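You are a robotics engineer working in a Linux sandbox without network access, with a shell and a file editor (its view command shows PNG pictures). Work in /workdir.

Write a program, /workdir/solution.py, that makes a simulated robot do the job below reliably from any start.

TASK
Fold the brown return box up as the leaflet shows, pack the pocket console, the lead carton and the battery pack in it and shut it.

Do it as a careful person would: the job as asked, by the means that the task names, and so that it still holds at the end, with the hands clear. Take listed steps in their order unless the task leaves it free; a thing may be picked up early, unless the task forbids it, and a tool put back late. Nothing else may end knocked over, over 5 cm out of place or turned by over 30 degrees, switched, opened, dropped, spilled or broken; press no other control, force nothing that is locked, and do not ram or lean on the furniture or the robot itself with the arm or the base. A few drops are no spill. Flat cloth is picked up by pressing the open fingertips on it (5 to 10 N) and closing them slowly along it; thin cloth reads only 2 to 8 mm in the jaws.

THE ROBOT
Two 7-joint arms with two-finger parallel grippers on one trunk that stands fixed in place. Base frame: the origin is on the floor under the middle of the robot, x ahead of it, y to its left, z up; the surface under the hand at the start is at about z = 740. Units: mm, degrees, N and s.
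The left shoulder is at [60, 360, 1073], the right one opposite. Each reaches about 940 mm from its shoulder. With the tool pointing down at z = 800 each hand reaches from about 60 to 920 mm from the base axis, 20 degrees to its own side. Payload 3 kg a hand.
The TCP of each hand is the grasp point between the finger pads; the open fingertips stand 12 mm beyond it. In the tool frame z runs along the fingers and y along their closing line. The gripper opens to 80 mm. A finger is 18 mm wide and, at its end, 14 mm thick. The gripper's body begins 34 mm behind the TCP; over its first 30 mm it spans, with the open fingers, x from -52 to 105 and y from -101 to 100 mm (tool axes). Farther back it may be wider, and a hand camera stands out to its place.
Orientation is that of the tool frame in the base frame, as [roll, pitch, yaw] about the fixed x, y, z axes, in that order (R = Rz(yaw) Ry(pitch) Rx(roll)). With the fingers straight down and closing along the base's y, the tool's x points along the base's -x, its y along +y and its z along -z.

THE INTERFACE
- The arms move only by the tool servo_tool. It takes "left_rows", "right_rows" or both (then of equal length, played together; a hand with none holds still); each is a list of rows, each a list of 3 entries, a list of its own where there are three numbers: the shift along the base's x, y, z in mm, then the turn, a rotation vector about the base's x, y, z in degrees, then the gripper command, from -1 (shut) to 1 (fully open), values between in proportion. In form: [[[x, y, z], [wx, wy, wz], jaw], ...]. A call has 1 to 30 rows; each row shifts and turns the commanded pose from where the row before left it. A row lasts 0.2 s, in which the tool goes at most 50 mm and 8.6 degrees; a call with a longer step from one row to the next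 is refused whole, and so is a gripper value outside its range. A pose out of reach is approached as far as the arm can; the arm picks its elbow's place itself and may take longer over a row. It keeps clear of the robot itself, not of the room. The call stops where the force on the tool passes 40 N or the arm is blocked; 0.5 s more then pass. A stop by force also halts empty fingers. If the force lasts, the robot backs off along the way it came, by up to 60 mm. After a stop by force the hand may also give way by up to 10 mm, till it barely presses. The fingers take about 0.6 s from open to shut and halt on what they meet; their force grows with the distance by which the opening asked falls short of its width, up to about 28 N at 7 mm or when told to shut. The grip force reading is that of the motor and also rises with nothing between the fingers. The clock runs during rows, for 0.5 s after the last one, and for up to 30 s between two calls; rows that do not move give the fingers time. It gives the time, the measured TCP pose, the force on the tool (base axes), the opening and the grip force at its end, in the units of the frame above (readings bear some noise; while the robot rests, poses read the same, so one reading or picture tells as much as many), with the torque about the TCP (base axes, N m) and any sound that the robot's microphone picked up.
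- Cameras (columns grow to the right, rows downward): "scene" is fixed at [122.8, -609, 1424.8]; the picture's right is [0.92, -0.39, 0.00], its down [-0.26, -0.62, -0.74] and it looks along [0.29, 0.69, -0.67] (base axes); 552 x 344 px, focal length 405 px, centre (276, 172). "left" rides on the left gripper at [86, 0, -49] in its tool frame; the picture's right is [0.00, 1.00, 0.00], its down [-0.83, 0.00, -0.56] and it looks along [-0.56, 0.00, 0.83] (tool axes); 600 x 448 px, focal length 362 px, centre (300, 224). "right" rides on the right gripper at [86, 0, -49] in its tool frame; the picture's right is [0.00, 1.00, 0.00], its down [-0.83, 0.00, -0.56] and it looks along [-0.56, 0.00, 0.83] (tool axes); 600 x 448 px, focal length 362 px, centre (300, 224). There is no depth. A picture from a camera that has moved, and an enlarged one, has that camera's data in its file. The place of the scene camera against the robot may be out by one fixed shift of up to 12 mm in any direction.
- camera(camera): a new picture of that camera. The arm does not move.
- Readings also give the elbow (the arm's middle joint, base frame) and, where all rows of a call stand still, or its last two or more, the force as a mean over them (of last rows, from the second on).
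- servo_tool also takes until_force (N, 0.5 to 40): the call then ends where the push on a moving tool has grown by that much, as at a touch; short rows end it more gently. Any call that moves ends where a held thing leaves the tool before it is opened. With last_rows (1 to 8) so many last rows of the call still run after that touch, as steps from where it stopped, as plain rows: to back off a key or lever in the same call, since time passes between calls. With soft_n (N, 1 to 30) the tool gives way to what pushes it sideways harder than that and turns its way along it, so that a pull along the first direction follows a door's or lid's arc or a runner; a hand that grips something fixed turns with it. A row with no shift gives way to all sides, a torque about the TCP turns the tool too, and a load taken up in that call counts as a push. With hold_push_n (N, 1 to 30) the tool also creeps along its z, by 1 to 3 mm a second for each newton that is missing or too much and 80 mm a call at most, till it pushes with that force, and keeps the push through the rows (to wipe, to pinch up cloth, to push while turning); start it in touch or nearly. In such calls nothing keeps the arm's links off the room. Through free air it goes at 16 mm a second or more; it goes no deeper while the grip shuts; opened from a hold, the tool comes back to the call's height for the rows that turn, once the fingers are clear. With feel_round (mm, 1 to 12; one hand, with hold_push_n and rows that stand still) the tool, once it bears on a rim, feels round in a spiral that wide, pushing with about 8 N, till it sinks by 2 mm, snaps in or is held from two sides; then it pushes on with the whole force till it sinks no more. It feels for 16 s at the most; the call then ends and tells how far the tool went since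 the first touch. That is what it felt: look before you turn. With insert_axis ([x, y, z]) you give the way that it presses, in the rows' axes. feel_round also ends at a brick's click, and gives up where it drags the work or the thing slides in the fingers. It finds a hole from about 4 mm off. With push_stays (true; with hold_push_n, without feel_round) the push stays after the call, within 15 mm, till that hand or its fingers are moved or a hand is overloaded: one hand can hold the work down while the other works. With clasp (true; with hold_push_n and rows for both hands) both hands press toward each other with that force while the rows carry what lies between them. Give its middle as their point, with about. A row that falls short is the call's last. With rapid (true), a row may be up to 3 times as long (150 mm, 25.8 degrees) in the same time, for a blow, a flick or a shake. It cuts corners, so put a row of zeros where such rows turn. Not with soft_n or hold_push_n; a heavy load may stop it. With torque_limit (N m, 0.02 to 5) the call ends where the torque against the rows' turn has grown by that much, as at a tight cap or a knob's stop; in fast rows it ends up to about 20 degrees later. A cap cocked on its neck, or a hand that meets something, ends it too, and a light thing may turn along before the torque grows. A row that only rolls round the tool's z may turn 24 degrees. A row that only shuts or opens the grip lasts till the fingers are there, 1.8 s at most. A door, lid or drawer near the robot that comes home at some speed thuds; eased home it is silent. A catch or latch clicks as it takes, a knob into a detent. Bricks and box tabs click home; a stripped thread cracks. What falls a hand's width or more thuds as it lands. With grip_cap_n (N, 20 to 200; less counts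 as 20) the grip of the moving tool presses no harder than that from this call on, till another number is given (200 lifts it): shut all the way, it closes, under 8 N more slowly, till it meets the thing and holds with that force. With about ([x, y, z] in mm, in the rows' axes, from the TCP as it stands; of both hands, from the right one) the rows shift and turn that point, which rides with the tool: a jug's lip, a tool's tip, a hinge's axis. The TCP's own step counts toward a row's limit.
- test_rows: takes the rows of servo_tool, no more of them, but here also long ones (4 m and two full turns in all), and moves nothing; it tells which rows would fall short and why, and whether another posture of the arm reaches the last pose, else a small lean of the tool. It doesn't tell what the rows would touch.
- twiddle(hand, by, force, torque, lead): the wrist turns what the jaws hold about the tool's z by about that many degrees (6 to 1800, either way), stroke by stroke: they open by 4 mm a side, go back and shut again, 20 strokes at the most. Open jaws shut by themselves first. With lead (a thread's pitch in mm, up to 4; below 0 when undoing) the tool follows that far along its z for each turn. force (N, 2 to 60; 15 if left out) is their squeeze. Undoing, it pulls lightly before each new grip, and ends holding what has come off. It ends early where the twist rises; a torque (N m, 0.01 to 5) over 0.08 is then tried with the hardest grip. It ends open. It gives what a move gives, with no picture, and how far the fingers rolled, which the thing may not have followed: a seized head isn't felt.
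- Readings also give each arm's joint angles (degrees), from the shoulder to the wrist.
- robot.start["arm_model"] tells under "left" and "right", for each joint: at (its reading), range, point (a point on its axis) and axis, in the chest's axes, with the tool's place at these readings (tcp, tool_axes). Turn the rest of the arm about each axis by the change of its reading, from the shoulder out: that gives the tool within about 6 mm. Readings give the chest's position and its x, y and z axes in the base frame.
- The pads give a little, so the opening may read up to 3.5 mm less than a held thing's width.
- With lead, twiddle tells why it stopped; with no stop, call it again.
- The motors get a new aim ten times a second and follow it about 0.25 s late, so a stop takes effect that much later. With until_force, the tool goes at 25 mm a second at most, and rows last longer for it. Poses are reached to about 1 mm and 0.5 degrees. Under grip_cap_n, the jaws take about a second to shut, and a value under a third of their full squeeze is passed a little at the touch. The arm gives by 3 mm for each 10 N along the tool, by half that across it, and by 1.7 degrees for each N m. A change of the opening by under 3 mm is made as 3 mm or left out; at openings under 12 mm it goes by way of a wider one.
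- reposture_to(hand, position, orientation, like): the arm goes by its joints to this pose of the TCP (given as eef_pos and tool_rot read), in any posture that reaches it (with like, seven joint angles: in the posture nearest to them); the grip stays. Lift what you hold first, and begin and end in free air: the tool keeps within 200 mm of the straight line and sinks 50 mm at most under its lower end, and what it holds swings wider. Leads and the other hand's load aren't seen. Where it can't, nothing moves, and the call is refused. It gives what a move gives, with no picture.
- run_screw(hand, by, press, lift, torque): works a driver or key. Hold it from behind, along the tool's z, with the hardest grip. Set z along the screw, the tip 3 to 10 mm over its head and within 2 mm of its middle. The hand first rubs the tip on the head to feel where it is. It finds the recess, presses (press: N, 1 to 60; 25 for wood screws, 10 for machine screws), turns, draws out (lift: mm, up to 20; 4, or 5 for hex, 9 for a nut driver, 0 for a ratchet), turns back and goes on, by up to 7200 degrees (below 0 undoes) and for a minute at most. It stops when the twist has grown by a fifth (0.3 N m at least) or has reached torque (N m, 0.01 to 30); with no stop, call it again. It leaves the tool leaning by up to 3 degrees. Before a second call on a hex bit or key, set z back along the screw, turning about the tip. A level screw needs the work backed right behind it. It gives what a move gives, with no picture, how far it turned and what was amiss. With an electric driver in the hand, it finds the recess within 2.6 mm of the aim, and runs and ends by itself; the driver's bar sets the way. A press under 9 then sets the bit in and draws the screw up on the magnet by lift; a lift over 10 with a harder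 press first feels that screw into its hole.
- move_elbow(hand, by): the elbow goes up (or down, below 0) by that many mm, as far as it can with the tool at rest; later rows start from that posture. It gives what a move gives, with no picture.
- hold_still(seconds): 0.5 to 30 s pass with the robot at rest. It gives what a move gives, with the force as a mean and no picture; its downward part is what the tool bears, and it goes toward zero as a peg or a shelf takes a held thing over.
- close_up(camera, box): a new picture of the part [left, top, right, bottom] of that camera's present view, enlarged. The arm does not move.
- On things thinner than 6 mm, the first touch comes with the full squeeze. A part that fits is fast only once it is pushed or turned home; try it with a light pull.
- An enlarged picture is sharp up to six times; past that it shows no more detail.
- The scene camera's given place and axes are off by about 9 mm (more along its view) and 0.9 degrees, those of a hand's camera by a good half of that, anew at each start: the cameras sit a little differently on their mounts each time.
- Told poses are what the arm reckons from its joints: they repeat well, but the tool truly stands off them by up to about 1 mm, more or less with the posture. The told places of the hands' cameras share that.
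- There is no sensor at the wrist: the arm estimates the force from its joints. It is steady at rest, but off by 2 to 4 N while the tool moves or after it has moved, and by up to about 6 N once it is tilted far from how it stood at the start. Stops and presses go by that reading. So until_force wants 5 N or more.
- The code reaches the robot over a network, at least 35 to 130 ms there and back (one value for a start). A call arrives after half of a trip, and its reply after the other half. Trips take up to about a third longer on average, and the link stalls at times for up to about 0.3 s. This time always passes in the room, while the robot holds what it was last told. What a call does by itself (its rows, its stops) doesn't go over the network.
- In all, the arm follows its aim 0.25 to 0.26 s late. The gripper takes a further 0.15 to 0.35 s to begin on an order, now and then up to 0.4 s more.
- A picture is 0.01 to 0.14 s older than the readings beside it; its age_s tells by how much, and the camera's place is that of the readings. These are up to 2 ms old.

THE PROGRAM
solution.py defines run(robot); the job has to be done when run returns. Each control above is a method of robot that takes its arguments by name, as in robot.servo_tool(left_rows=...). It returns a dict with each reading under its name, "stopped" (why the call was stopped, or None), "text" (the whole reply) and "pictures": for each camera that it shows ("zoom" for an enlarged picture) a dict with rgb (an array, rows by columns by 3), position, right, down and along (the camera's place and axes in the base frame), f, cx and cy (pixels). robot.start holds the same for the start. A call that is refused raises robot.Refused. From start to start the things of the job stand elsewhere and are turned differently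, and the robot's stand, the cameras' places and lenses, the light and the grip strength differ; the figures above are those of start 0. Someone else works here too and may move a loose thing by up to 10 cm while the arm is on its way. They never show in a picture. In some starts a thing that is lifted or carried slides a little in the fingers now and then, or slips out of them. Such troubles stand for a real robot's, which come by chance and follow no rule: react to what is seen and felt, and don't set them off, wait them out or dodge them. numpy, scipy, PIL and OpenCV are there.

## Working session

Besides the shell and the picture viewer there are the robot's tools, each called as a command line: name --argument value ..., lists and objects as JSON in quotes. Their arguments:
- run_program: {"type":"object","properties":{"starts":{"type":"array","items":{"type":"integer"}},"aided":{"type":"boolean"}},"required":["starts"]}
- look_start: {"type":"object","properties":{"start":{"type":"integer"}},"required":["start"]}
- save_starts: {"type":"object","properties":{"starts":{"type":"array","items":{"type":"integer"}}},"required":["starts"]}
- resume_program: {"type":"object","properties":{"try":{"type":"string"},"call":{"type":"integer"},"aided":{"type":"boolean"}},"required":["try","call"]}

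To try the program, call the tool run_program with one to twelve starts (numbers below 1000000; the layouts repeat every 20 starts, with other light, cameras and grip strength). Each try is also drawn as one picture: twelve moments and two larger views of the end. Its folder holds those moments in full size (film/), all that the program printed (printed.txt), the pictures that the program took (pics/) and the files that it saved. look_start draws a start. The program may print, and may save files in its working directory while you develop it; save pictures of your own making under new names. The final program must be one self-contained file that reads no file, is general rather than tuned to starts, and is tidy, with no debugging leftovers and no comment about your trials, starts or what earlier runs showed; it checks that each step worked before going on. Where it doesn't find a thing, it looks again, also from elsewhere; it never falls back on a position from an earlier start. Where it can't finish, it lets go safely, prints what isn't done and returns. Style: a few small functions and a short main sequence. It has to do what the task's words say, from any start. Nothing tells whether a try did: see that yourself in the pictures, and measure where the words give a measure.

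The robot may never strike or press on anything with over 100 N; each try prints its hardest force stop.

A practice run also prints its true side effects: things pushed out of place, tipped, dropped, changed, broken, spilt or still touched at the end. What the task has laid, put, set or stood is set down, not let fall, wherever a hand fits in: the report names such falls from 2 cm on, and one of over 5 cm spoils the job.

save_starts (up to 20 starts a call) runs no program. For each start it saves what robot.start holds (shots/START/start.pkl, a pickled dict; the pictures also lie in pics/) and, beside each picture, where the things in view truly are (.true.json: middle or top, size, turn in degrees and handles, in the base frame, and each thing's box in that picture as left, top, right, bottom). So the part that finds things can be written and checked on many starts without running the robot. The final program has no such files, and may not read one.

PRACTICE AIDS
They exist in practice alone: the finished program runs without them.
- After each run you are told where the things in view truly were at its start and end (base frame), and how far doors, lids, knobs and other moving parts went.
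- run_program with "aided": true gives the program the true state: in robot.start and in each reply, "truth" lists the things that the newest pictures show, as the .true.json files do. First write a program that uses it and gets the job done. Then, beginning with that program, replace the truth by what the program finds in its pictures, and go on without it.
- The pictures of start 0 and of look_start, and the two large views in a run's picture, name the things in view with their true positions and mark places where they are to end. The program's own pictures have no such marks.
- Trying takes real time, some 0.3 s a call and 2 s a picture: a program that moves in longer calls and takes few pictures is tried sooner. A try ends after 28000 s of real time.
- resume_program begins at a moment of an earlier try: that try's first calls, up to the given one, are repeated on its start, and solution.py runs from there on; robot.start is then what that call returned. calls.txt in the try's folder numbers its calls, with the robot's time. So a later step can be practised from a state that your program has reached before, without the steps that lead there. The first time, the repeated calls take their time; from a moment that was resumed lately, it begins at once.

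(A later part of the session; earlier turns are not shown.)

```bash
cd /workdir; cat src/e_folding.py src/g_main.py
```

```text
# ---------------------------------------------------------------- folding

class Finger:
    """Poses of a hand that pushes a panel up about its crease, which lies at `at` and faces `out`."""

    def __init__(self, hand, at, out, length, R, part, gap=0, lowest=-5):
        self.hand, self.length, self.R, self.part, self.gap, self.lowest = hand, length, R, part, gap, lowest
        self.at, self.out = np.array([*at, 0]), np.array([*unit(out), 0])

    def pose(self, reach, height):
        return put(self.at + self.out * reach + [0, 0, max(height, self.lowest)], self.R, self.gap, self.part)

    def arc(self, angles, inset):
        radius = self.length - inset
        return [self.pose(radius * cos + 1.5 * sin, 1.5 + radius * sin - 1.5 * cos) for cos, sin in map(unit, angles)]


def touch_down(arms, finger, height):
    """Brings the fingertip down to the table, gently, a little way off the panel's edge."""
    arms.go(finger.hand, finger.pose(finger.length + 8, height + 5), mm=15)
    arms.go(finger.hand, finger.pose(finger.length + 7, height), mm=1.2)


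def catch_edge(arms, finger, sink):
    """Pushes a fingertip along the table against a flat panel's edge; gives how far it had to aim."""
    hand, length = finger.hand, finger.length
    arms.travel(**{hand: finger.pose(length + 8, 15)})
    touch_down(arms, finger, .5 - sink)
    arms.go(hand, finger.pose(length + 4, .5 - sink), mm=2)
    idle = arms.force(hand) @ finger.out
    for inset in range(5, 14, 2):
        arms.go(hand, finger.pose(length - inset, -sink), mm=3)
        if arms.force(hand) @ finger.out - idle > 7:
            break
    return inset


def pry_up(arms, finger, sink):
    """Lifts a flat panel by friction on its edge, then again from below, so that it stays ajar."""
    inset = catch_edge(arms, finger, sink)
    arms.go(finger.hand, *finger.arc(range(5, 41, 5), inset), mm=2.5)
    arms.go(finger.hand, finger.pose(finger.length + 8, 27), mm=10)
    touch_down(arms, finger, 1.5)
    arms.go(finger.hand, *finger.arc(range(2, 73, 10), 7), mm=5)
    arms.go(finger.hand, finger.pose(finger.length + 8, 42), mm=12)


def overbend(arms, finger, peak, seconds):
    """Folds a panel that is ajar far past upright and holds it there, against its spring."""
    arms.travel(**{finger.hand: finger.pose(finger.length + 11, 15)})
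    touch_down(arms, finger, 3)
    arms.go(finger.hand, *finger.arc(range(5, 136, 10), 9), mm=8)
    arms.go(finger.hand, *finger.arc([peak], 9), mm=2)
    arms.wait(seconds)
    arms.go(finger.hand, *finger.arc(range(140, 69, -10), 9), finger.pose(30, 100), mm=12)


class Pair:
    """The two side walls or the two lid wings: the left hand works the far one, the right the near."""

    def __init__(self, kind, crease, length, spots, pins, peak, seconds, good):
        self.crease, self.length, self.spots, self.pins = crease, length, spots, pins
        self.names = {"left": "far " + kind, "right": "near " + kind}
        self.peaks, self.seconds, self.good = dict.fromkeys(HANDS, peak), seconds, good
        far, near = ((crease, spots["left"]), 0, length), ((-crease, spots["right"]), 180, length)
        self.prying = {"left": Finger("left", *far, turn([0, 2.5, 0]) @ LEANING["left"], (-9, -40, 12), 80),
                       "right": Finger("right", *near, OUTWARD, (9, -14, 12))}
        self.bending = {"left": Finger("left", *far, tool(180, 20), (9, 0, 12), 20, 7.5), "right": self.prying["right"]}

    def hold(self, job, hand):
        """Holds the box for the other hand: by this hand's panel if that stands, else flat."""
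        if job.box.get(self.names[hand], 0) < 60:
            return pin(job, hand, *self.pins[hand])
        grip = Pose(np.array([SIDE[hand] * self.crease, self.spots[hand], self.length - 11]), tool(-90, 20 * (hand == "left")), 56)
        job.arms.travel(**{hand: grip})
        if job.arms.grip(hand, 0) < 1:
            raise Trouble(f"the {self.names[hand]} is not in the jaws")
        job.arms.go(hand, shifted(grip, (0, 0, -5), 0), mm=3)

    def release(self, job, hand):
        if job.arms.aim[hand].gap == 0:
            job.arms.go(hand, shifted(job.arms.aimed(hand), (0, 0, 5)), mm=3)
            job.arms.grip(hand, 40)

    def stand_up(self, job):
        low, high = self.good
        for attempt in range(8):
            angles = {hand: job.box.get(name, 0) for hand, name in self.names.items()}
            if all(low <= angle <= high for angle in angles.values()):
                return
            flat = [hand for hand in ("right", "left") if angles[hand] < 11]
            short = [hand for hand in HANDS if angles[hand] < low]
            hand = (flat + short + [max(angles, key=angles.get)])[0]
            other = OTHER[hand]
            with recovering(job):
                self.hold(job, other)
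                if flat:
                    pry_up(job.arms, self.prying[hand], .5 + .3 * max(attempt - 1, 0))
                elif short:
                    self.peaks[hand] += np.clip(low + 2 - angles[hand], 3, 8) * (angles[hand] > 60)
                    overbend(job.arms, self.bending[hand], self.peaks[hand], self.seconds)
                else:
                    self.hold(job, hand)
                    self.release(job, hand)
                self.release(job, other)
            job.look(*self.names.values(), v=self.spots["left"] / 2 + 60)
        raise Trouble("the panels do not stay upright")


def fold_sides(job):
    pins = {"left": (0, 20, LEANING["left"]), "right": (-55, -45, OUTWARD)}
    Pair("side", 96.5, 51.5, {"left": 20, "right": -30}, pins, peak=160, seconds=8, good=(85, 92)).stand_up(job)


def fold_ear(job, hand, name):
    """Takes an ear from above, twists it far inward and leaves it square to its side wall."""
    side, end = (1 if "far" in name else -1), (1 if "back" in name else -1)
    cos, sin = unit(job.box[name.split()[0] + " side"])
    up, inward = np.array([side * cos, 0, sin]), np.array([-side * sin, 0, cos])

    def at(angle, gap=0):
        along = np.array([0, end * unit(angle)[0], 0]) + unit(angle)[1] * inward
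        ahead = -along if name == "near back ear" else along
        R = np.column_stack([ahead, np.cross(-up, ahead), -up])
        return Pose(np.array([side * 96.5, end * 73, 1.5]) + 36.5 * up + 45 * along, R, gap)

    start = max(job.box.get(name, 0), 15)
    job.arms.travel(height=90, **{hand: at(start, 80)})
    if job.arms.grip(hand, 0) < 1:
        job.arms.grip(hand, 80)
        raise Trouble(f"the {name} is not in the jaws")
    job.arms.go(hand, *map(at, np.linspace(start, 145, 10)))
    job.arms.wait(4)
    job.arms.go(hand, *map(at, np.linspace(145, 86, 5)))
    job.arms.grip(hand, 24)
    job.box[name] = 84


def fold_ears(job):
    for hand, end, sides, spot in (("left", "back", ("far", "near"), (0, -155, tool(-90), 60)),
                                   ("right", "front", ("near", "far"), (0, 200, LEANING["left"]))):
        names = [f"{side} {end} ear" for side in sides]
        for attempt in range(4):
            open_ears = [name for name in names if job.box.get(name, 0) < 50]
            if not open_ears:
                break
            with recovering(job):
                pin(job, OTHER[hand], *spot, depth=6)
                for name in open_ears:
                    fold_ear(job, hand, name)
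            job.look("near side", "far side", *names)
            job.box.update({name: min(job.box[name], 86) for name in names})
        else:
            raise Trouble(f"the {end} ears are not folded in")


STRIP = ("front", "top", "inner")
STRIP_FINGER = Finger("right", (-41, -76.5), -90, 109.5, tool(180, 4), (-9, 14, 12))


def behind_strip(angle, radius, roll=0, gap=0):
    """The back of the inner fingertip at an angle and radius about the front crease."""
    cos, sin = unit(angle)
    return put((-41, -76.5 - radius * cos, radius * sin), tool(180, 4, -roll), gap, (-9, gap / 2 + 14, 12))


def pry_strip(arms, sink):
    """Lifts the end of the strip that makes the front wall, so that it stays ajar."""
    radius = STRIP_FINGER.length - catch_edge(arms, STRIP_FINGER, sink)
    arms.go("right", *(behind_strip(angle, radius - less) for angle, less in (
        (5, 0), (10, 1), (15, 2), (20, 3), (30, 8), (36, 14), (40, 20))), mm=3.5)
    arms.wait(2)
    arms.go("right", STRIP_FINGER.pose(115, 50), mm=12)


def roll_strip(arms, curled):
    """Rolls the strip up and over the ears, till it hangs between the jaws."""
    def pad(v, z, roll, gap):
        return put((-50, v, z), tool(180, 0, -roll), gap, (0, -gap / 2, 12))

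    if curled:
        arms.travel(right=pad(-132, 26, 38, 80))
        arms.go("right", pad(-80, 34, 35, 60), mm=5)
    else:
        arms.travel(right=STRIP_FINGER.pose(117, 15))
        touch_down(arms, STRIP_FINGER, 3)
        arms.go("right", *(behind_strip(*stage) for stage in (
            (2, 100), (10, 97), (20, 94), (30, 90, 5, 12), (40, 88, 12, 24), (55, 86, 20, 36), (70, 84, 25, 42),
            (85, 83, 28, 50), (100, 83, 30, 56), (120, 83, 33, 56))), mm=6, deg=3)
    arms.go("right", pad(-79, 40, 33, 40), pad(-79, 45, 35, 26), mm=4)
    arms.go("right", pad(-79, 27, 35, 26), mm=3)
    arms.wait(4)
    arms.go("right", pad(-78, 30, 24, 36), pad(-78, 28, 8, 34), pad(-78, 20, 0, 34), mm=4, deg=3)
    arms.go("right", pad(-78, 20, 0, 22), mm=3)


def seat_tabs(arms):
    """Squeezes the doubled wall, rocks its tabs into their slots and presses them home with the palm."""
    def astride(height, gap, roll=0):
        return Pose(np.array([-50, -73, height]), tool(180, 0, roll), gap)

    for stroke in range(7):
        arms.go("right", astride(25, 0), mm=1.5)
        if not 6 < arms.grip("right", 0) < 18:
            raise Trouble("the front wall is not doubled over")
        arms.go("right", astride(24, 0, 8), mm=1.5, deg=1.5)
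        arms.grip("right", 17)
        arms.go("right", astride(25, 17), mm=4, deg=4)
        if stroke >= 2:
            arms.go("right", astride(20, 17), shifted(astride(9, 17), (0, 3, 0)), mm=1.5)
            arms.go("right", astride(26, 17), mm=4)
        if stroke >= 2 and arms.heard.count("click") >= 2:
            break
    arms.grip("right", 40)


def fold_front_wall(job):
    shapes = [dict(zip(STRIP, angles)) for angles in ((0, 0, 0), (3, 20, 8), (52, 55, 60), (90, 88, 92))]
    job.arms.heard = ""
    for attempt in range(6):
        angles = [job.box.get(name, 0) for name in STRIP]
        with recovering(job):
            pin(job, "left", 0, 66, tool(-90, 45), gap=28)
            if sum(angles) < 12:
                pry_strip(job.arms, .5 + .3 * attempt)
            else:
                roll_strip(job.arms, curled=angles[0] > 30)
                seat_tabs(job.arms)
        seated = job.arms.heard.count("click") >= 2
        job.look(*STRIP[:1 if seated else 3], shapes=shapes[3:] if seated else shapes)
        if seated and job.box["front"] > 82:
            return
    raise Trouble("the front wall's tabs have not clicked home")


def fold_flap(job):
    def finger(roll=0):
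        return Finger("left", (-26, 270.5), 90, 44, tool(180, 4, roll), (-9, -14, 12))

    for attempt in range(5):
        with recovering(job):
            pin(job, "right", 28, 195, LEANING["right"], depth=8)
            if job.box.get("flap", 0) < 11:
                pry_up(job.arms, finger(), .5 + .3 * attempt)
            job.arms.travel(height=0, left=finger().pose(54, 60))
            touch_down(job.arms, finger(), 3)
            job.arms.go("left", *(finger(np.clip((angle - 55) / 2, 0, 20)).arc([angle], 7)[0] for angle in range(5, 116, 10)), mm=6)
            job.arms.go("left", finger(20).pose(40, 50), finger(20).pose(60, 120), mm=15)
        job.look("flap", v=200)
        if job.box["flap"] > 35:
            return
    raise Trouble("the lid's flap does not stay up")


def fold_wings(job):
    pins = {"left": (0, 215, LEANING["left"]), "right": (-55, 185, LEANING["right"])}
    Pair("wing", 91.5, 44, {"left": 230, "right": 185}, pins, peak=152, seconds=6, good=(84, 97)).stand_up(job)


def along_lid(back, lid, distance=143):
    """The place (v, z) in the lid's card at a distance from its crease, for these two crease angles."""
    return np.array([76.5, 1.5]) + 51 * unit(back) + distance * unit(back + lid)


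def fold_back_wall(job):
    """Swings lid and back wall upright by the flap, and lets them sink back to leave the box open."""
    def pinch(back, lid, roll, gap=0):
        return Pose(np.array([-20, *along_lid(back, lid) + 30 * unit(90 - roll)]), tool(180, 0, roll), gap)

    arms = job.arms
    for attempt in range(3):
        with recovering(job):
            back, lid = job.box.get("back", 0), job.box.get("lid", 0)
            astride = pinch(back, lid, 90 - back - lid - job.box["flap"], 28)._replace(R=tool(180, 0, 20 - back))
            pin(job, "right", -55, -51, tool(62, 45), gap=80, top=54)
            arms.travel(height=astride.p[2] + 90, left=shifted(astride, (0, 12, 30)))
            arms.go("left", astride, pinch(back, lid, 22 - back)._replace(gap=28), mm=10)
            if arms.grip("left", 0) < 1:
                raise Trouble("the flap is not in the jaws")
            arms.go("left", *(pinch(angle, min(angle / 4, 8), max(22 - .55 * angle, -20))
                              for angle in np.linspace(back + 5, 91, 12)), mm=10, deg=4)
            arms.wait(5)
            arms.go("left", *(pinch(angle, 4, max(22 - .6 * angle, -20)) for angle in (80, 70, 60, 50)), mm=15, deg=5)
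            arms.grip("left", 40)
            arms.go("left", shifted(arms.aimed("left"), (0, 0, 60)))
            job.box.update(back=30, lid=18, flap=40)
        job.look("back", "lid", "flap", v=170)
        if job.box["back"] > 18:
            return
    raise Trouble("the back wall is not creased")


# ---------------------------------------------------------------- the job

@contextmanager
def recovering(job):
    """Lets go if the attempt inside fails, so that the caller can look and try again."""
    try:
        yield
    except Trouble as trouble:
        print("Looking again:", trouble)
        let_go(job)


def let_go(job):
    """Eases the jaws open and lifts both hands clear."""
    for hand in HANDS:
        with suppress(Trouble):
            if job.arms.aim[hand].gap == 0 and job.arms.opening(hand) > 1:
                job.arms.grip(hand, min(job.arms.opening(hand) + 20, 80))
        with suppress(Trouble):
            job.arms.go(hand, raised(job.arms.aimed(hand), 200), mm=15)


STEPS = [
    ("find the box", Job.survey),
    ("make room for the tray", lambda job: make_room(job, TRAY_NEEDS, slide_blank)),
    ("fold the sides up", fold_sides),
    ("fold the ears in", fold_ears),
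    ("fold the front wall", fold_front_wall),
    ("make room for the lid", lambda job: make_room(job, LID_NEEDS, slide_tray)),
    ("crease the flap", fold_flap),
    ("crease the wings", fold_wings),
    ("fold the back wall", fold_back_wall),
]


def run(robot):
    job = Job(robot)
    for number, (_, step) in enumerate(STEPS):
        try:
            step(job)
        except (Trouble, robot.Refused) as trouble:
            let_go(job)
            print(f"Stopped: {trouble}. Not done:", ", ".join(name for name, _ in STEPS[number:]))
            return
    print("The box is folded, packed and shut.")
```

```bash
cd /workdir; cat src/c_seeing.py src/d_job.py
```

```text
# ---------------------------------------------------------------- seeing

# log(R / G) and log(B / G), less those of the green mat
TINTS = {"mat": (0, 0), "grey": (.24, .12), "card": (.44, -.16), "board": (.01, .3), "purple": (.38, .8),
         "orange": (.83, -.62), "teal": (-.45, .14), "yellow": (.42, -.8), "red": (1, -.05)}
CELL = 3.0
GRID = np.stack(np.meshgrid(np.arange(60, 1020, CELL), np.arange(-720, 840, CELL)), -1)


def sample(image, pixels):
    x, y = np.moveaxis(pixels.astype("f4"), -1, 0)
    return cv2.remap(image.astype("f4"), np.atleast_2d(x), np.atleast_2d(y), cv2.INTER_LINEAR)


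def painted(shape, outlines):
    mask = np.zeros(shape, "u1")
    for outline in outlines:
        hull = cv2.convexHull(np.clip(outline, -5e3, 5e3).reshape(-1, 2).astype("f4"))
        cv2.fillConvexPoly(mask, np.round(hull * 8).astype("i4"), 1, shift=3)
    return mask


class Shot:
    """A picture of a hand's camera. Its mount (turn and shift against the told place) is shared."""

    def __init__(self, picture, mount):
        self.picture, self.mount = picture, mount
        self.axes = np.array([picture[key] for key in ("right", "down", "along")]).T
        rgb = cv2.GaussianBlur(picture["rgb"].astype("f4"), (0, 0), .8) + 4
        self.light, self.tint = rgb.max(-1), np.log(rgb[..., [0, 2]] / rgb[..., 1:2])

    def greens(self):
        return self.tint[(self.tint.sum(-1) < -.22) & (self.light > 35)]

    def sort_tints(self, mat):
        self.tint -= mat
        self.kind = np.argmin([((self.tint - np.float32(tint)) ** 2).sum(-1) for tint in TINTS.values()], 0)
        self.kind[self.light < 22] = -1

    def shows(self, *kinds):
        return np.isin(self.kind, [list(TINTS).index(kind) for kind in kinds]).astype("f4")

    def pixels(self, points):
        seen = ((points - self.picture["position"]) @ self.axes - self.mount[3:]) @ turn(self.mount[:3])
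        centre = np.array([self.picture["cx"], self.picture["cy"]]) - .5
        return self.picture["f"] * seen[..., :2] / np.maximum(seen[..., 2:], 20) + centre

    def from_above(self, image, height=0):
        return sample(image, self.pixels(np.dstack([GRID, np.full(GRID.shape[:2], TABLE + height)])))

    def silhouette(self, solids):
        return painted(self.light.shape, map(self.pixels, solids))

    def rim(self, solids):
        """Points along the outline of the solids: their weights on the corners, pixels and normals."""
        corners = self.pixels(np.concatenate([solid.reshape(-1, 3) for solid in solids]))
        weights, normals, first = [], [], 0
        for solid in solids:
            own = corners[first:first + solid.size // 3].astype("f4")
            hull = first + cv2.convexHull(own, returnPoints=False)[:, 0]
            first += len(own)
            for a, b in zip(hull, np.roll(hull, -1)):
                along = corners[b] - corners[a]
                length = np.linalg.norm(along)
                for t in np.arange(3, min(length, 1500) - 2, 5) / max(length, 1):
                    weights.append(np.bincount([a, b], [1 - t, t], len(corners)))
                    normals.append([along[1] / length, -along[0] / length])
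        weights, normals = np.reshape(weights, (-1, len(corners))), np.reshape(normals, (-1, 2))
        pixels = self.pixels(weights @ np.concatenate([solid.reshape(-1, 3) for solid in solids]))
        keep = ((pixels > 6) & (pixels < np.array(self.light.shape[::-1]) - 7)).all(1)
        if keep.any():
            keep &= sample(self.silhouette(solids), pixels[:, None] + normals[:, None] * [[2.5], [5]]).max(1) < .3
        return weights[keep], pixels[keep], normals[keep]

    def edges(self, solids, look, span):
        """The edges found within span pixels of that outline: weights, pixels and normals."""
        weights, pixels, normals = self.rim(solids)
        if not len(pixels):
            return weights, pixels, normals
        steps = np.arange(-span - 3, span + 3.1, .5)
        lines = pixels[:, None] + normals[:, None] * steps[:, None]
        level, inside, outside = (sample(image, lines) for image in look)
        drop = (level[:, 4:-8] - level[:, 8:-4]) * (inside[:, :-12] > .6) * (outside[:, 12:] > .6)
        best = np.argmax(drop * np.exp(-(steps[6:-6] / span) ** 2 / 2), 1)
        near = np.maximum(drop - drop[np.arange(len(best)), best, None] / 2, 0) * (abs(np.arange(drop.shape[1]) - best[:, None]) < 6)
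        found = near.max(1) > .07
        offsets = near[found] @ steps[6:-6] / near[found].sum(1)
        return weights[found], pixels[found] + normals[found] * offsets[:, None], normals[found]


def view(target, heading=180, tilt=10, distance=370, gap=0):
    """The pose in which the hand's camera looks at a target, tilted from straight down."""
    R = tool(heading, 34 - tilt)
    return put(np.array(target) - distance * R @ [-.56, 0, .83], R, gap, (86, 0, -49))


def table_map(shots, *kinds, height=0):
    return np.max([shot.from_above(shot.shows(*kinds), height) for shot in shots], 0)


def card_look(shot):
    """A level that drops at the edge of card, what counts as inside and what as outside."""
    return shot.tint[..., 0] - .6 * shot.tint[..., 1], shot.shows("card"), shot.shows("mat", "board")


def settle(shots, looks, solids_of, states, ranges):
    """Coarse fit: takes the likeliest state and tries each entry over its range for the best silhouette."""
    gains = [inside - outside for _, inside, outside in looks]

    def cover(trial):
        solids = solids_of(trial)
        return sum(float((shot.silhouette(solids) * gain).sum()) for shot, gain in zip(shots, gains))

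    state = max(states, key=cover)
    for scale in (1, .25):
        for key, reach in ranges.items():
            trials = [dict(state, **{key: state[key] + step}) for step in np.linspace(-1, 1, 9) * reach * scale]
            state = max(trials, key=lambda trial: cover(trial) - 30 * abs(trial[key] - state[key]) / reach)
    return state


def fit(shots, looks, solids_of, state, ranges, mounts=()):
    """Fine fit of the state, and of the camera mounts if given, to the edges in the shots."""
    keys = list(ranges)
    start = np.concatenate([[state[key] for key in keys], *(0 * mount for mount in mounts)])
    slack = np.concatenate([list(ranges.values()), *([.3, .3, .3, 2, 2, 2] for _ in mounts)])
    values = np.concatenate([start[:len(keys)], *mounts])

    def solids_at(values):
        for mount, part in zip(mounts, values[len(keys):].reshape(-1, 6)):
            mount[:] = part
        return solids_of(dict(state, **dict(zip(keys, values))))

    def misses(values):
        corners = np.concatenate([solid.reshape(-1, 3) for solid in solids_at(values)])
        return np.concatenate([((shot.pixels(weights @ corners) - pixels) * normals).sum(1)
                               for shot, (weights, pixels, normals) in zip(shots, edges)] + [(values - start) / slack])

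    for span in (14, 7, 4, 3):
        edges = [shot.edges(solids_at(values), look, span) for shot, look in zip(shots, looks)]
        values = optimize.least_squares(misses, values, loss="cauchy", f_scale=span / 5, x_scale=slack, max_nfev=8).x
    support = np.sum(abs(misses(values)[:-len(values)]) < 1.5)
    return dict(state, **dict(zip(keys, values))), support


def best_match(gain, solids_of, state, yaws):
    """The state, moved to the place where the solids' footprint gathers most of a map of gains."""
    results = []
    for yaw in yaws:
        outlines = [solid[..., :2] / CELL for solid in solids_of(dict(state, x=0, y=0, yaw=yaw))]
        radius = int(max(abs(outline).max() for outline in outlines)) + 2
        template = painted((2 * radius + 1,) * 2, [outline + radius for outline in outlines]).astype("f4")
        scores = cv2.filter2D(gain, -1, template, borderType=cv2.BORDER_CONSTANT)
        cell = np.unravel_index(scores.argmax(), scores.shape)
        results.append((scores[cell] / template.sum(), *GRID[cell], yaw))
    score, *place = max(results)
    return dict(state, **dict(zip(PLACE, place))), score


# ---------------------------------------------------------------- knowing where things are

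class Job:
    """The robot and what it knows: its cameras' mounts, the box's state and the room on the table."""

    def __init__(self, robot):
        self.robot, self.arms = robot, Arms(robot)
        self.mounts, self.mats = {hand: np.zeros(6) for hand in HANDS}, {}
        self.box, self.room = {}, {}

    def shoot(self, hand):
        shot = Shot(self.robot.camera(camera=hand)["pictures"][hand], self.mounts[hand])
        shot.sort_tints(self.mats.setdefault(hand, np.median(shot.greens(), 0)))
        return shot

    def shoot_from(self, **poses):
        self.arms.travel(height=240, **poses)
        for hand in poses:
            self.arms.untwist(hand)
        return [self.shoot(hand) for hand in poses]

    def search(self, shots, yaws):
        gain = table_map(shots, "card") - 2 * table_map(shots, "mat", "board")
        self.box, score = best_match(gain, box_solids, self.box, yaws)
        return score

    def measure(self, shots, creases=(), shapes=({},), mounts=()):
        """Fits the box's place and these creases to the shots. False if it doesn't explain them."""
        looks, place = [card_look(shot) for shot in shots], dict(x=14, y=14, yaw=5)
        states = [{**dict.fromkeys(creases, 0), **self.box, **shape} for shape in shapes]
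        self.box = settle(shots, looks, box_solids, states, {**place, **dict.fromkeys(creases, 100)})
        self.box, support = fit(shots, looks, box_solids, self.box, {**place, **dict.fromkeys(creases, 20)}, mounts)
        masks = [shot.silhouette(box_solids(self.box)) for shot in shots]
        bare = sum((mask * outside).sum() for mask, (_, _, outside) in zip(masks, looks)) / (np.sum(masks) + 1)
        return support > 60 and bare < .04

    def look(self, *creases, v=70, shapes=({},)):
        """Measures the box from above and from the front, and searches for it if it has moved."""
        for aside in (0, 0, 90, -90):
            shots = self.shoot_from(left=view((0, v + aside, 0)), right=view((0, v + aside - 70, 0), 250, 45))
            found = self.measure(shots, creases, shapes)
            if not found and self.search(shots[:1], self.box["yaw"] + np.arange(-40, 41, 4)) > .3:
                found = self.measure(shots, creases, shapes)
            moved = np.linalg.norm(place_of(self.box)[:2] - self.arms.place[:2])
            self.arms.place = place_of(self.box)
            if found and moved < 60:
                return
        raise Trouble("the box is not seen clearly")

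    def survey(self):
        """Finds the flat blank, calibrates the cameras on it and maps the table."""
        shots = []
        for lean, x, y in ((28, 450, 210), (0, 500, 210), (28, 600, 330)):
            shots += self.shoot_from(**{hand: Pose(np.array([x, SIDE[hand] * y, 330]), tool(180, lean), 0)
                                        for hand in HANDS})
            if len(shots) > 2 and self.search(shots, range(-180, 180, 4)) > .6:
                break
        else:
            raise Trouble("the flat box is not found")
        self.measure(shots)
        self.arms.place = np.array([*to_base(place_of(self.box), (0, 40, 0))[:2], 0])
        aside = Pose(np.array([-40, -400, 330]), tool(), 0)
        self.arms.travel(right=aside)
        for target, heading, tilt in (((0, -30, 0), 115, 25), ((0, 10, 0), 235, 20)):
            shots += self.shoot_from(left=view(target, heading, tilt))
        shots += self.shoot_from(left=view((0, 40, 0)), right=view((0, -40, 0), 250, 45))
        if not self.measure(shots, mounts=list(self.mounts.values())):
            raise Trouble("the flat box does not match the leaflet's")
        self.arms.place = place_of(self.box)
        self.map_room(shots)

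    def map_room(self, shots):
        """Signed distances to the table's near edge, to the order board and to tall things."""
        def largest(mask):
            labels, _ = ndimage.label(ndimage.binary_opening(mask, iterations=2))
            return labels == np.bincount(labels[labels > 0], minlength=2)[1:].argmax() + 1

        def distance(mask):
            return CELL * (ndimage.distance_transform_edt(~mask) - ndimage.distance_transform_edt(mask))

        mat = table_map(shots, "mat") > .5
        blank = painted(mat.shape, [(solid[..., :2] - GRID[0, 0]) / CELL for solid in box_solids(self.box)]) > 0
        free = largest(mat | ndimage.binary_dilation(blank, iterations=3))
        near_mat = ndimage.binary_fill_holes(ndimage.binary_dilation(free, iterations=8))
        blue = largest((table_map(shots, "board", height=8) > .5) & near_mat)
        board = painted(mat.shape, [np.argwhere(blue)[:, ::-1]] if blue.any() else []) > 0
        rows = (free & mat).sum(1) > 40
        edge = np.percentile(GRID[0, (free & mat)[rows].argmax(1), 0], 25) - CELL / 2
        self.room = {"edge": GRID[..., 0] - edge, "board": distance(board),
                     "tall": distance(~free & ~ndimage.binary_dilation(board, iterations=5) & (GRID[..., 0] > edge + 150))}

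    def room_at(self, kind, points):
        return sample(self.room[kind], (np.asarray(points)[..., :2] - GRID[0, 0]) / CELL)


# ---------------------------------------------------------------- making room to work

LEANING = {"left": tool(-90, 30), "right": tool(90, 30)}
OUTWARD = tool(-90, -10)

# What each stage needs, in the box frame: points on the table, a fingertip's place that is either
# clear on it or clear off it, points off the board, points clear of tall things, poses in reach, and
# the turn that suits the wrists.
FRONT_RIM = [(-150, 0), (-150, -130), (-92, -186), (-46, -186), (0, -186), (46, -186), (92, -186), (150, -130), (150, 0)]
TRAY_NEEDS = dict(
    edge=[(-100, -76), (-100, 76), (-55, -170), (-55, 210)], finger=(-160, -30), board=FRONT_RIM + [(-28, -228), (0, -228)],
    tall=[(210, -150), (210, -75), (210, 0), (210, 75), (210, 150), (140, 250), (80, 315)],
    left=[((-120, 115, 38), tool()), ((120, 0, 12), tool()), ((0, 200, 12), LEANING["left"])],
    right=[((105, -85, 38), tool()), ((-15, -60, 60), tool()), ((-15, -215, 12), tool())], yaw=-5)
LID_NEEDS = dict(
    edge=[(-100, -76), (-100, 76), (-75, 270), (-50, 335)], finger=(-148, 200),
    board=[(-105, -88), (-35, -88), (35, -88), (105, -88), (-105, 0), (105, 0)],
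    tall=[(160, -80), (160, 30), (200, 110), (200, 215), (200, 320), (40, 430)],
    left=[((-45, 326, 12), tool()), ((-20, 90, 200), tool()), ((130, 215, 12), tool())],
    right=[((28, 195, 17), LEANING["right"]), ((-72, 200, 30), OUTWARD), ((45, 28, 100), tool()),
           ((10, -125, 60), tool(90, 70))], yaw=3)


def margins(job, needs, places):
    """By how many mm each place (x, y, yaw) meets the tightest of the needs."""
    def turned(vectors):
        u, v = np.asarray(vectors, float).reshape(-1, 2).T
        cos, sin = unit(places[:, 2:])
        return np.dstack([u * cos - v * sin, u * sin + v * cos])

    def room(kind, points):
        return job.room_at(kind, places[:, None, :2] + turned(points))

    parts = [room(kind, needs[kind]).min(1) for kind in ("edge", "board", "tall")]
    parts.append(abs(room("edge", needs["finger"])[:, 0]) - 8)
    for hand in HANDS:
        shoulder = np.add(job.robot.start["arm_model"][hand]["point"][0], job.robot.start["chest position"])
        for point, R in needs[hand]:
            wrist = point - 207 * R[:, 2]
            arm = np.insert(places[:, :2] + turned(wrist[:2])[:, 0], 2, TABLE + wrist[2], 1) - shoulder
            along = (arm * np.insert(turned(R[:2, 2])[:, 0], 2, R[2, 2], 1)).sum(1)
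            stretch = np.hypot(np.sqrt((arm ** 2).sum(1) - along ** 2) - 88, along)
            parts += [700 - stretch, stretch - 235]
    return np.min(parts, 0)


def make_room(job, needs, slide):
    """Slides the box to where a stage can be done, unless it lies well enough."""
    places = np.mgrid[380:660:6, -40:300:6, -15:13:3].reshape(3, -1).T.astype(float)

    def merit(places):
        way = np.linalg.norm(places[:, :2] - job.arms.place[:2], axis=1)
        return np.minimum(margins(job, needs, places), 16) - .6 * abs(places[:, 2] - needs["yaw"]) - .03 * way

    for _ in range(3):
        merits = merit(places)
        if merit(job.arms.place[None])[0] > merits.max() - 4:
            return
        with recovering(job):
            slide(job, np.linspace(job.arms.place, places[merits.argmax()], 9))
            job.arms.place = places[merits.argmax()]
            job.box.update(zip(PLACE, job.arms.place))
        job.look()


def slide_blank(job, way):
    """Moves the flat blank along a way of places, under the fingertips of both hands."""
    for bow in range(0, 81, 20):
        bent = way + np.outer(np.sin(np.linspace(0, np.pi, len(way))), (0, bow, 0))
        if job.room_at("board", [to_base(place, np.insert(FRONT_RIM, 2, 0, 1)) for place in bent[1:-1]]).min() > 6:
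            way = bent
            break
    spots, paths = {"left": (25, 190, -1), "right": (0, -70, -1)}, {}
    for hand, spot in spots.items():
        R = tool(180 - way[0][2], 0, 15 * SIDE[hand])
        paths[hand] = [put(to_frame(way[0], to_base(place, spot)), R, 0, (0, 14 * SIDE[hand], 12)) for place in way]
    job.arms.travel(**{hand: shifted(path[0], (0, 0, 12)) for hand, path in paths.items()})
    job.arms.move(mm=3, **{hand: path[:1] for hand, path in paths.items()})
    job.arms.move(mm=10, **paths)


def slide_tray(job, way):
    """Moves the tray along a way of places, by its front wall."""
    grip = Pose(np.array([0, -73, 42]), tool(), 40)
    job.arms.travel(right=grip)
    job.arms.grip("right", 0)
    job.arms.go("right", *(Pose(to_frame(way[0], to_base(place, grip.p)), tool(180 + place[2] - way[0][2]), 0)
                           for place in way), mm=12, deg=3)
    job.arms.grip("right", 40)


def pin(job, hand, u, v, R, gap=70, top=3, depth=7):
    """Presses the card down with the fingertips."""
    lowest = (-9 * np.sign(R[2, 0].round(2)), 0, 12)
    job.arms.travel(height=top + 90, **{hand: put((u, v, top + 5), R, gap, lowest)})
    job.arms.go(hand, put((u, v, top - depth), R, gap, lowest), mm=3)
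```

```bash
cd /workdir; cat harness.py l pm build.sh solution.py; ls runs | tail -8; cat runs/049_start5/solution.py
```

```text
"""Development wrapper: logs estimates against the truth, checks clearances, saves the job for resuming."""
import sys,pickle,time,itertools,traceback,os
import numpy as np, prog
from prog import *
np.set_printoptions(precision=1,suppress=True,linewidth=200)
def log(*a):
    with open('log.txt','a') as f: print(*a,file=f)
NAMES={'left side':'near side','right side':'far side','left front ear':'near front ear','right front ear':'far front ear','left back ear':'near back ear','right back ear':'far back ear','front wall':'front','wall top':'top','inner wall':'inner','back wall':'back','lid':'lid','left lid wing':'near wing','right lid wing':'far wing','lid flap':'flap'}
ABBR={v:(''.join(w[0] for w in v.split()) if ' ' in v else v) for v in NAMES.values()}
BOXES=[((-10,10),None,(-34,12)),((-21,21),(-102,102),(-100,-34)),((-52,-21),(-18,18),(-85,-47)),((70,108),(-18,18),(-100,-52)),((-45,45),(-45,45),(-260,-100))]
def boxes(gap): return [np.array([x,y or (-gap/2-20,gap/2+20),z],float) for x,y,z in BOXES]
def cloud(gap): return np.concatenate([np.array(list(itertools.product(*[np.linspace(a,b,int((b-a)/15)+2) for a,b in B]))) for B in boxes(gap)])
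CL=cloud(40); LOW=np.concatenate([list(itertools.product(*B)) for B in boxes(0)[1:]])
def apart(a,b):
    q=(CL@a.R.T+a.p-b.p)@b.R
    return min(np.linalg.norm(np.maximum(np.maximum(B[:,0]-q,q-B[:,1]),0),axis=1).min() for B in boxes(b.gap))
class Proxy:
    def __init__(s,robot,first=0): s._r=robot; s.n=first; s.T={}; s.seen=set(); s.start=robot.start; s.Refused=robot.Refused; s.t=0; s.note(robot.start); s.job=None; s.trace=False; s.peak=0
    def note(s,r):
        if isinstance(r,dict):
            for t in r.get('truth',[]): s.T[t['name']]=t; s.seen.add(t['name'])
            s.t=r.get('time_s',s.t)
    def __getattr__(s,name):
        f=getattr(s._r,name)
        def call(**kw):
            s.n+=1; r=f(**kw); s.note(r)
            if name!='camera' and 'left_force' in r:
                s.peak=max(s.peak,*(np.linalg.norm(r[h+'_force']) for h in HANDS))
                if r.get('stopped') or 'out of reach' in r['text'] or r.get('heard'):
                    log(f'  #{s.n}',*[l[:95] for l in r['text'].split('\n') if not l.startswith(('left','right','chest','time_s','stops so far'))],where(),*([r[h+'_force'] for h in HANDS] if r.get('stopped') else []))
                    if 'out of reach' in r['text']: log('    J',r['left_joint angles'],r['right_joint angles'])
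            return r
        return call
def where(): return '<'+'/'.join(f'{f.name}:{f.lineno}' for f in traceback.extract_stack() if f.filename.endswith('prog.py') and f.name not in('move','go','run','<lambda>','travel','shoot_from'))+'>'
LAST={}
def angles(P,est=None,changed=False):
    out=[]
    for k,v in NAMES.items():
        t=P.T.get('brown return box '+k); seen='brown return box '+k in P.seen
        e=est.get(v,0) if est else 0
        if seen:
            same=abs(LAST.get(k,0)-t['now'])<2
            if same and (changed or (est and abs(e-t['now'])<4)): continue
            LAST[k]=t['now']
        if seen and (changed or abs(t['now'])>1.5 or abs(e)>1.5): out.append(f"{ABBR[v]}={t['now']:.0f}"+(f"({e:.0f})" if est and abs(e-t['now'])>2.5 else ''))
    return ' '.join(out)
def I(x): return '('+','.join(f'{v:.0f}' for v in x)+')'
def peek(job,tag,cam='scene'):
    P=job.robot; P.seen=set(); P.camera(camera=cam); a=job.arms; b=P.T.get('brown return box')
    log(f'#{P.n} {tag}',*[f'{h[0]}:{I(a.at(h).p)} F{I(a.force(h))} o{a.opening(h):.0f}' for h in HANDS if a.at(h).p[2]<228],angles(P,None,True),b and I(to_frame(a.place,b['centre'])[:2]))
_rows=Arms.rows
def rows(self,hand,poses):
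    self.pending=getattr(self,'pending',{}); self.pending[hand]=[self.aim[hand]]+list(poses); return _rows(self,hand,poses)
Arms.rows=rows
_note=Arms.note
def note(self,reply):
    pend=getattr(self,'pending',{}); self.pending={}
    if pend:
        n=len(next(iter(pend.values()))); L,R=[pend.get(h,[self.aim[h]]*n) for h in HANDS]
        d=min((apart(l,r) for l,r in list(zip(L,R))[::-2] if np.linalg.norm(l.p-r.p)<330),default=99)
        z=min((LOW@p.R.T+p.p)[:,2].min()-TABLE for ps in pend.values() for p in ps)
        if d<5 or z<5: log(f'  #{self.robot.n} CLOSE hands {d:.0f} table {z:.0f}',where())
    _note(self,reply)
Arms.note=note
_look=Job.look
def report(job,tag):
    P=job.robot; b=P.T.get('brown return box')
    e=(place_of(job.box)-[*b['centre'][:2],b['yaw']]) if b else ''
    log(f'#{P.n} t{P.t:.0f} {tag} {place_of(job.box).round()} err{e} F{P.peak:.0f}',angles(P,job.box) if b else {ABBR[k]:round(v) for k,v in job.box.items() if k in ABBR}); P.peak=0
def look(job,*a,**k):
    job.robot.seen=set()
    try: _look(job,*a,**k)
    finally: report(job,' look')
Job.look=look
TROUBLES=[0,2]
def _print(*a):
    log('PRINT',*a); TROUBLES[0]+=1
    if TROUBLES[0]>=TROUBLES[1]: raise SystemExit
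prog.print=_print
def watch(*names,cam='scene'):
    """peek after these functions of the program"""
    for name in names:
        def wrap(f,name=name):
            def g(*a,**k):
                r=f(*a,**k); peek(JOB[0],name+(f' -> {r}' if r is not None else ''),cam); return r
            return g
        setattr(prog,name,wrap(getattr(prog,name)))
JOB=[None]
def play(robot,first=0,last=99,resume=None,before=None):
    P=Proxy(robot); job=None
    if resume:
        saved=pickle.load(open(f'/workdir/runs/{resume}/job{first}.pkl','rb')); P.n=saved.pop('n'); aim=saved.pop('aim'); P.start=saved.pop('start')
        job=Job(P); job.__dict__.update(saved); job.arms.wait(.5); job.arms.aim=aim; job.arms.place=place_of(job.box)
    else: job=Job(P)
    JOB[0]=job
    if before: before(job)
    for k,(name,step) in list(enumerate(STEPS))[first:last]:
        pickle.dump({**{a:b for a,b in job.__dict__.items() if a not in('robot','arms')},'n':P.n,'aim':job.arms.aim,'start':{a:b for a,b in P.start.items() if a not in('pictures','truth')}},open(f'job{k}.pkl','wb'))
        log(f'== {k} {name} from call {P.n}')
        try: step(job)
        except (Trouble,robot.Refused) as e: log('FAILED',e); return job
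        except SystemExit: peek(job,'gave up'); return job
        if k==0: report(job,'survey')
    k=min(last,len(STEPS)); pickle.dump({**{a:b for a,b in job.__dict__.items() if a not in('robot','arms')},'n':P.n,'aim':job.arms.aim,'start':{a:b for a,b in P.start.items() if a not in('pictures','truth')}},open(f'job{k}.pkl','wb'))
    log(f'== {k} end at call {P.n}'); return job

def trace(*names,cam='scene'):
    """peek after every arm call made directly by these functions"""
    for m in ('go','move','grip','wait','travel'):
        def wrap(f,m=m):
            def g(self,*a,**k):
                r=f(self,*a,**k); fr=sys._getframe(1)
                if fr.f_code.co_name in names: peek(JOB[0],f'{fr.f_code.co_name}:{fr.f_lineno}',cam)
                return r
            return g
        setattr(Arms,m,wrap(getattr(Arms,m)))

def fine(job,tag,*keys):
    P=job.robot; P.seen=set(); P.camera(camera='scene'); a=job.arms; inv={v:k for k,v in NAMES.items()}
    log(tag,'r',a.at('right').p,I(a.force('right')),a.opening('right'),a.now['right_finger_force'],[P.T['brown return box '+inv[k]]['now'] if 'brown return box '+inv[k] in P.seen else None for k in keys])
#!/bin/bash
d=$(ls -d /workdir/runs/* | tail -1); echo $d; cut -c1-${1:-220} $d/log.txt | head -${2:-60}
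#!/bin/bash
# montage of the last N pictures of the newest run
d=$(ls -d /workdir/runs/* | tail -1); python3 /workdir/tmp/mont.py /workdir/tmp/m.png ${2:-2} ${3:-1} $(ls $d/pics/*.png | tail -${1:-4})
#!/bin/bash
cd /workdir && cat src/[a-z]_*.py > prog.py
import sys; sys.path.insert(0,'/workdir')
from harness import *
def run(robot):
    watch('pry_strip','roll_strip','seat_tabs','pry_up','overbend');trace('fold_flap','fold_back_wall')
    play(robot,5,9,'070_start36')
065_start36
066_start36
067_start36
068_start36
069_start36
070_start36
071_start36
072_start36
import sys; sys.path.insert(0,'/workdir')
from dev import *
def run(robot):
    b=Bot(robot); b.pic('right'); b.T.setdefault('brown return box',dict(centre=[448,5,742],yaw=-5,tilt=0)); b.frame(); b.show('start')
    U=-10
    def Lp(p,roll,w=0): return TP((U,*p),tool(180,0,roll),(0,-14-w/2,12),w/40-1)
    def St(phi):
        c,n=cs(phi); r=phi+np.degrees(np.arcsin((1.5-1.5*n+10.5*c)/80))
        return TP((U,78,42),tool(180,0,r),(0,40,12),1)
    def Rp(p,lean=55,jaw=.5,x=9): return TP((10,*p),tool(90,lean),(x,0,12),jaw)
    mv(b,right=[Rp((-90,140),50),Rp((-74,90),70,x=-9)]); pin(b,'right',10,-73,tool(90,70),jaw=.5,z=54,d=7,up=20); b.show('pinned')
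    p,R,_=Lp((280,230),30)
    b.st=robot.reposture_to(hand='left',position=list(b.W(p)),orientation=list(Rot.from_matrix(b.B@R).as_euler('xyz',degrees=True)),like=[10,10,0,130,0,60,10]); b.cmd['left']=b.pose('left')
    S=126
    mv(b,left=[Lp((270,150),62),Lp(chain(26,18,s=S),62)])
    mv(b,mm=8,deg=3,left=[Lp(chain(w,l,s=S),e) for w,l,e in ((40,22,58),(52,28,52),(64,36,45))]); b.pic('scene'); b.show('up')
    mv(b,mm=5,deg=3,left=[Lp(chain(64,36,s=s),45,w) for s,w in ((120,20),(112,40),(100,60),(85,80),(72,80))]); b.pic('scene'); b.show('slid')
    for A in (((78,36,44),),((90,38,42),),((91,48,38),),((91,58,35),)):
        mv(b,mm=5,deg=3,left=[Lp(chain(w,l,s=80),e,80) for w,l,e in A]); b.pic('scene'); b.show(f'close{A[-1]}')
    mv(b,mm=4,deg=3,left=[St(27)]); b.pic('scene'); b.show('straddle'); joints(b)
    mv(b,right=[Rp((-76,60),70,x=-9),Rp((-125,62),70,x=-9),Rp((-125,135)),Rp((-85,135))]); b.pic('scene'); b.show('unpinned')
    for f in (45,70,90,108):
        mv(b,mm=6,right=[Rp(chain(90,63,f,r=16 if f<60 else 24))]); b.pic('scene'); b.show(f'flap{f}')
    for l,f,r in ((68,108,26),(73,106,22),(77,103,15)):
        mv(b,mm=4,deg=2,left=[St(90-l)],right=[Rp(chain(90,l,f,r=r))]); b.pic('scene'); b.show(f'both{l}')
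    mv(b,mm=5,right=[Rp(chain(90,77,103,r=15)+[-15,3]),Rp((-110,90))]); b.pic('scene'); b.show('let go')
    for l in (82,86,89,91,93):
        mv(b,mm=3,deg=1.5,left=[St(90-l)]); b.pic('scene'); b.show(f'lid{l}')
    mv(b,mm=4,deg=2,left=[St(10)]); b.pic('scene'); b.show('eased')
    p,R=here(b,'left'); mv(b,mm=10,left=[(p+[0,10,5],R),(p+[0,15,110],R)]); b.hold(5); b.pic('scene'); b.pic('right'); b.pic('left'); b.show('end')
```

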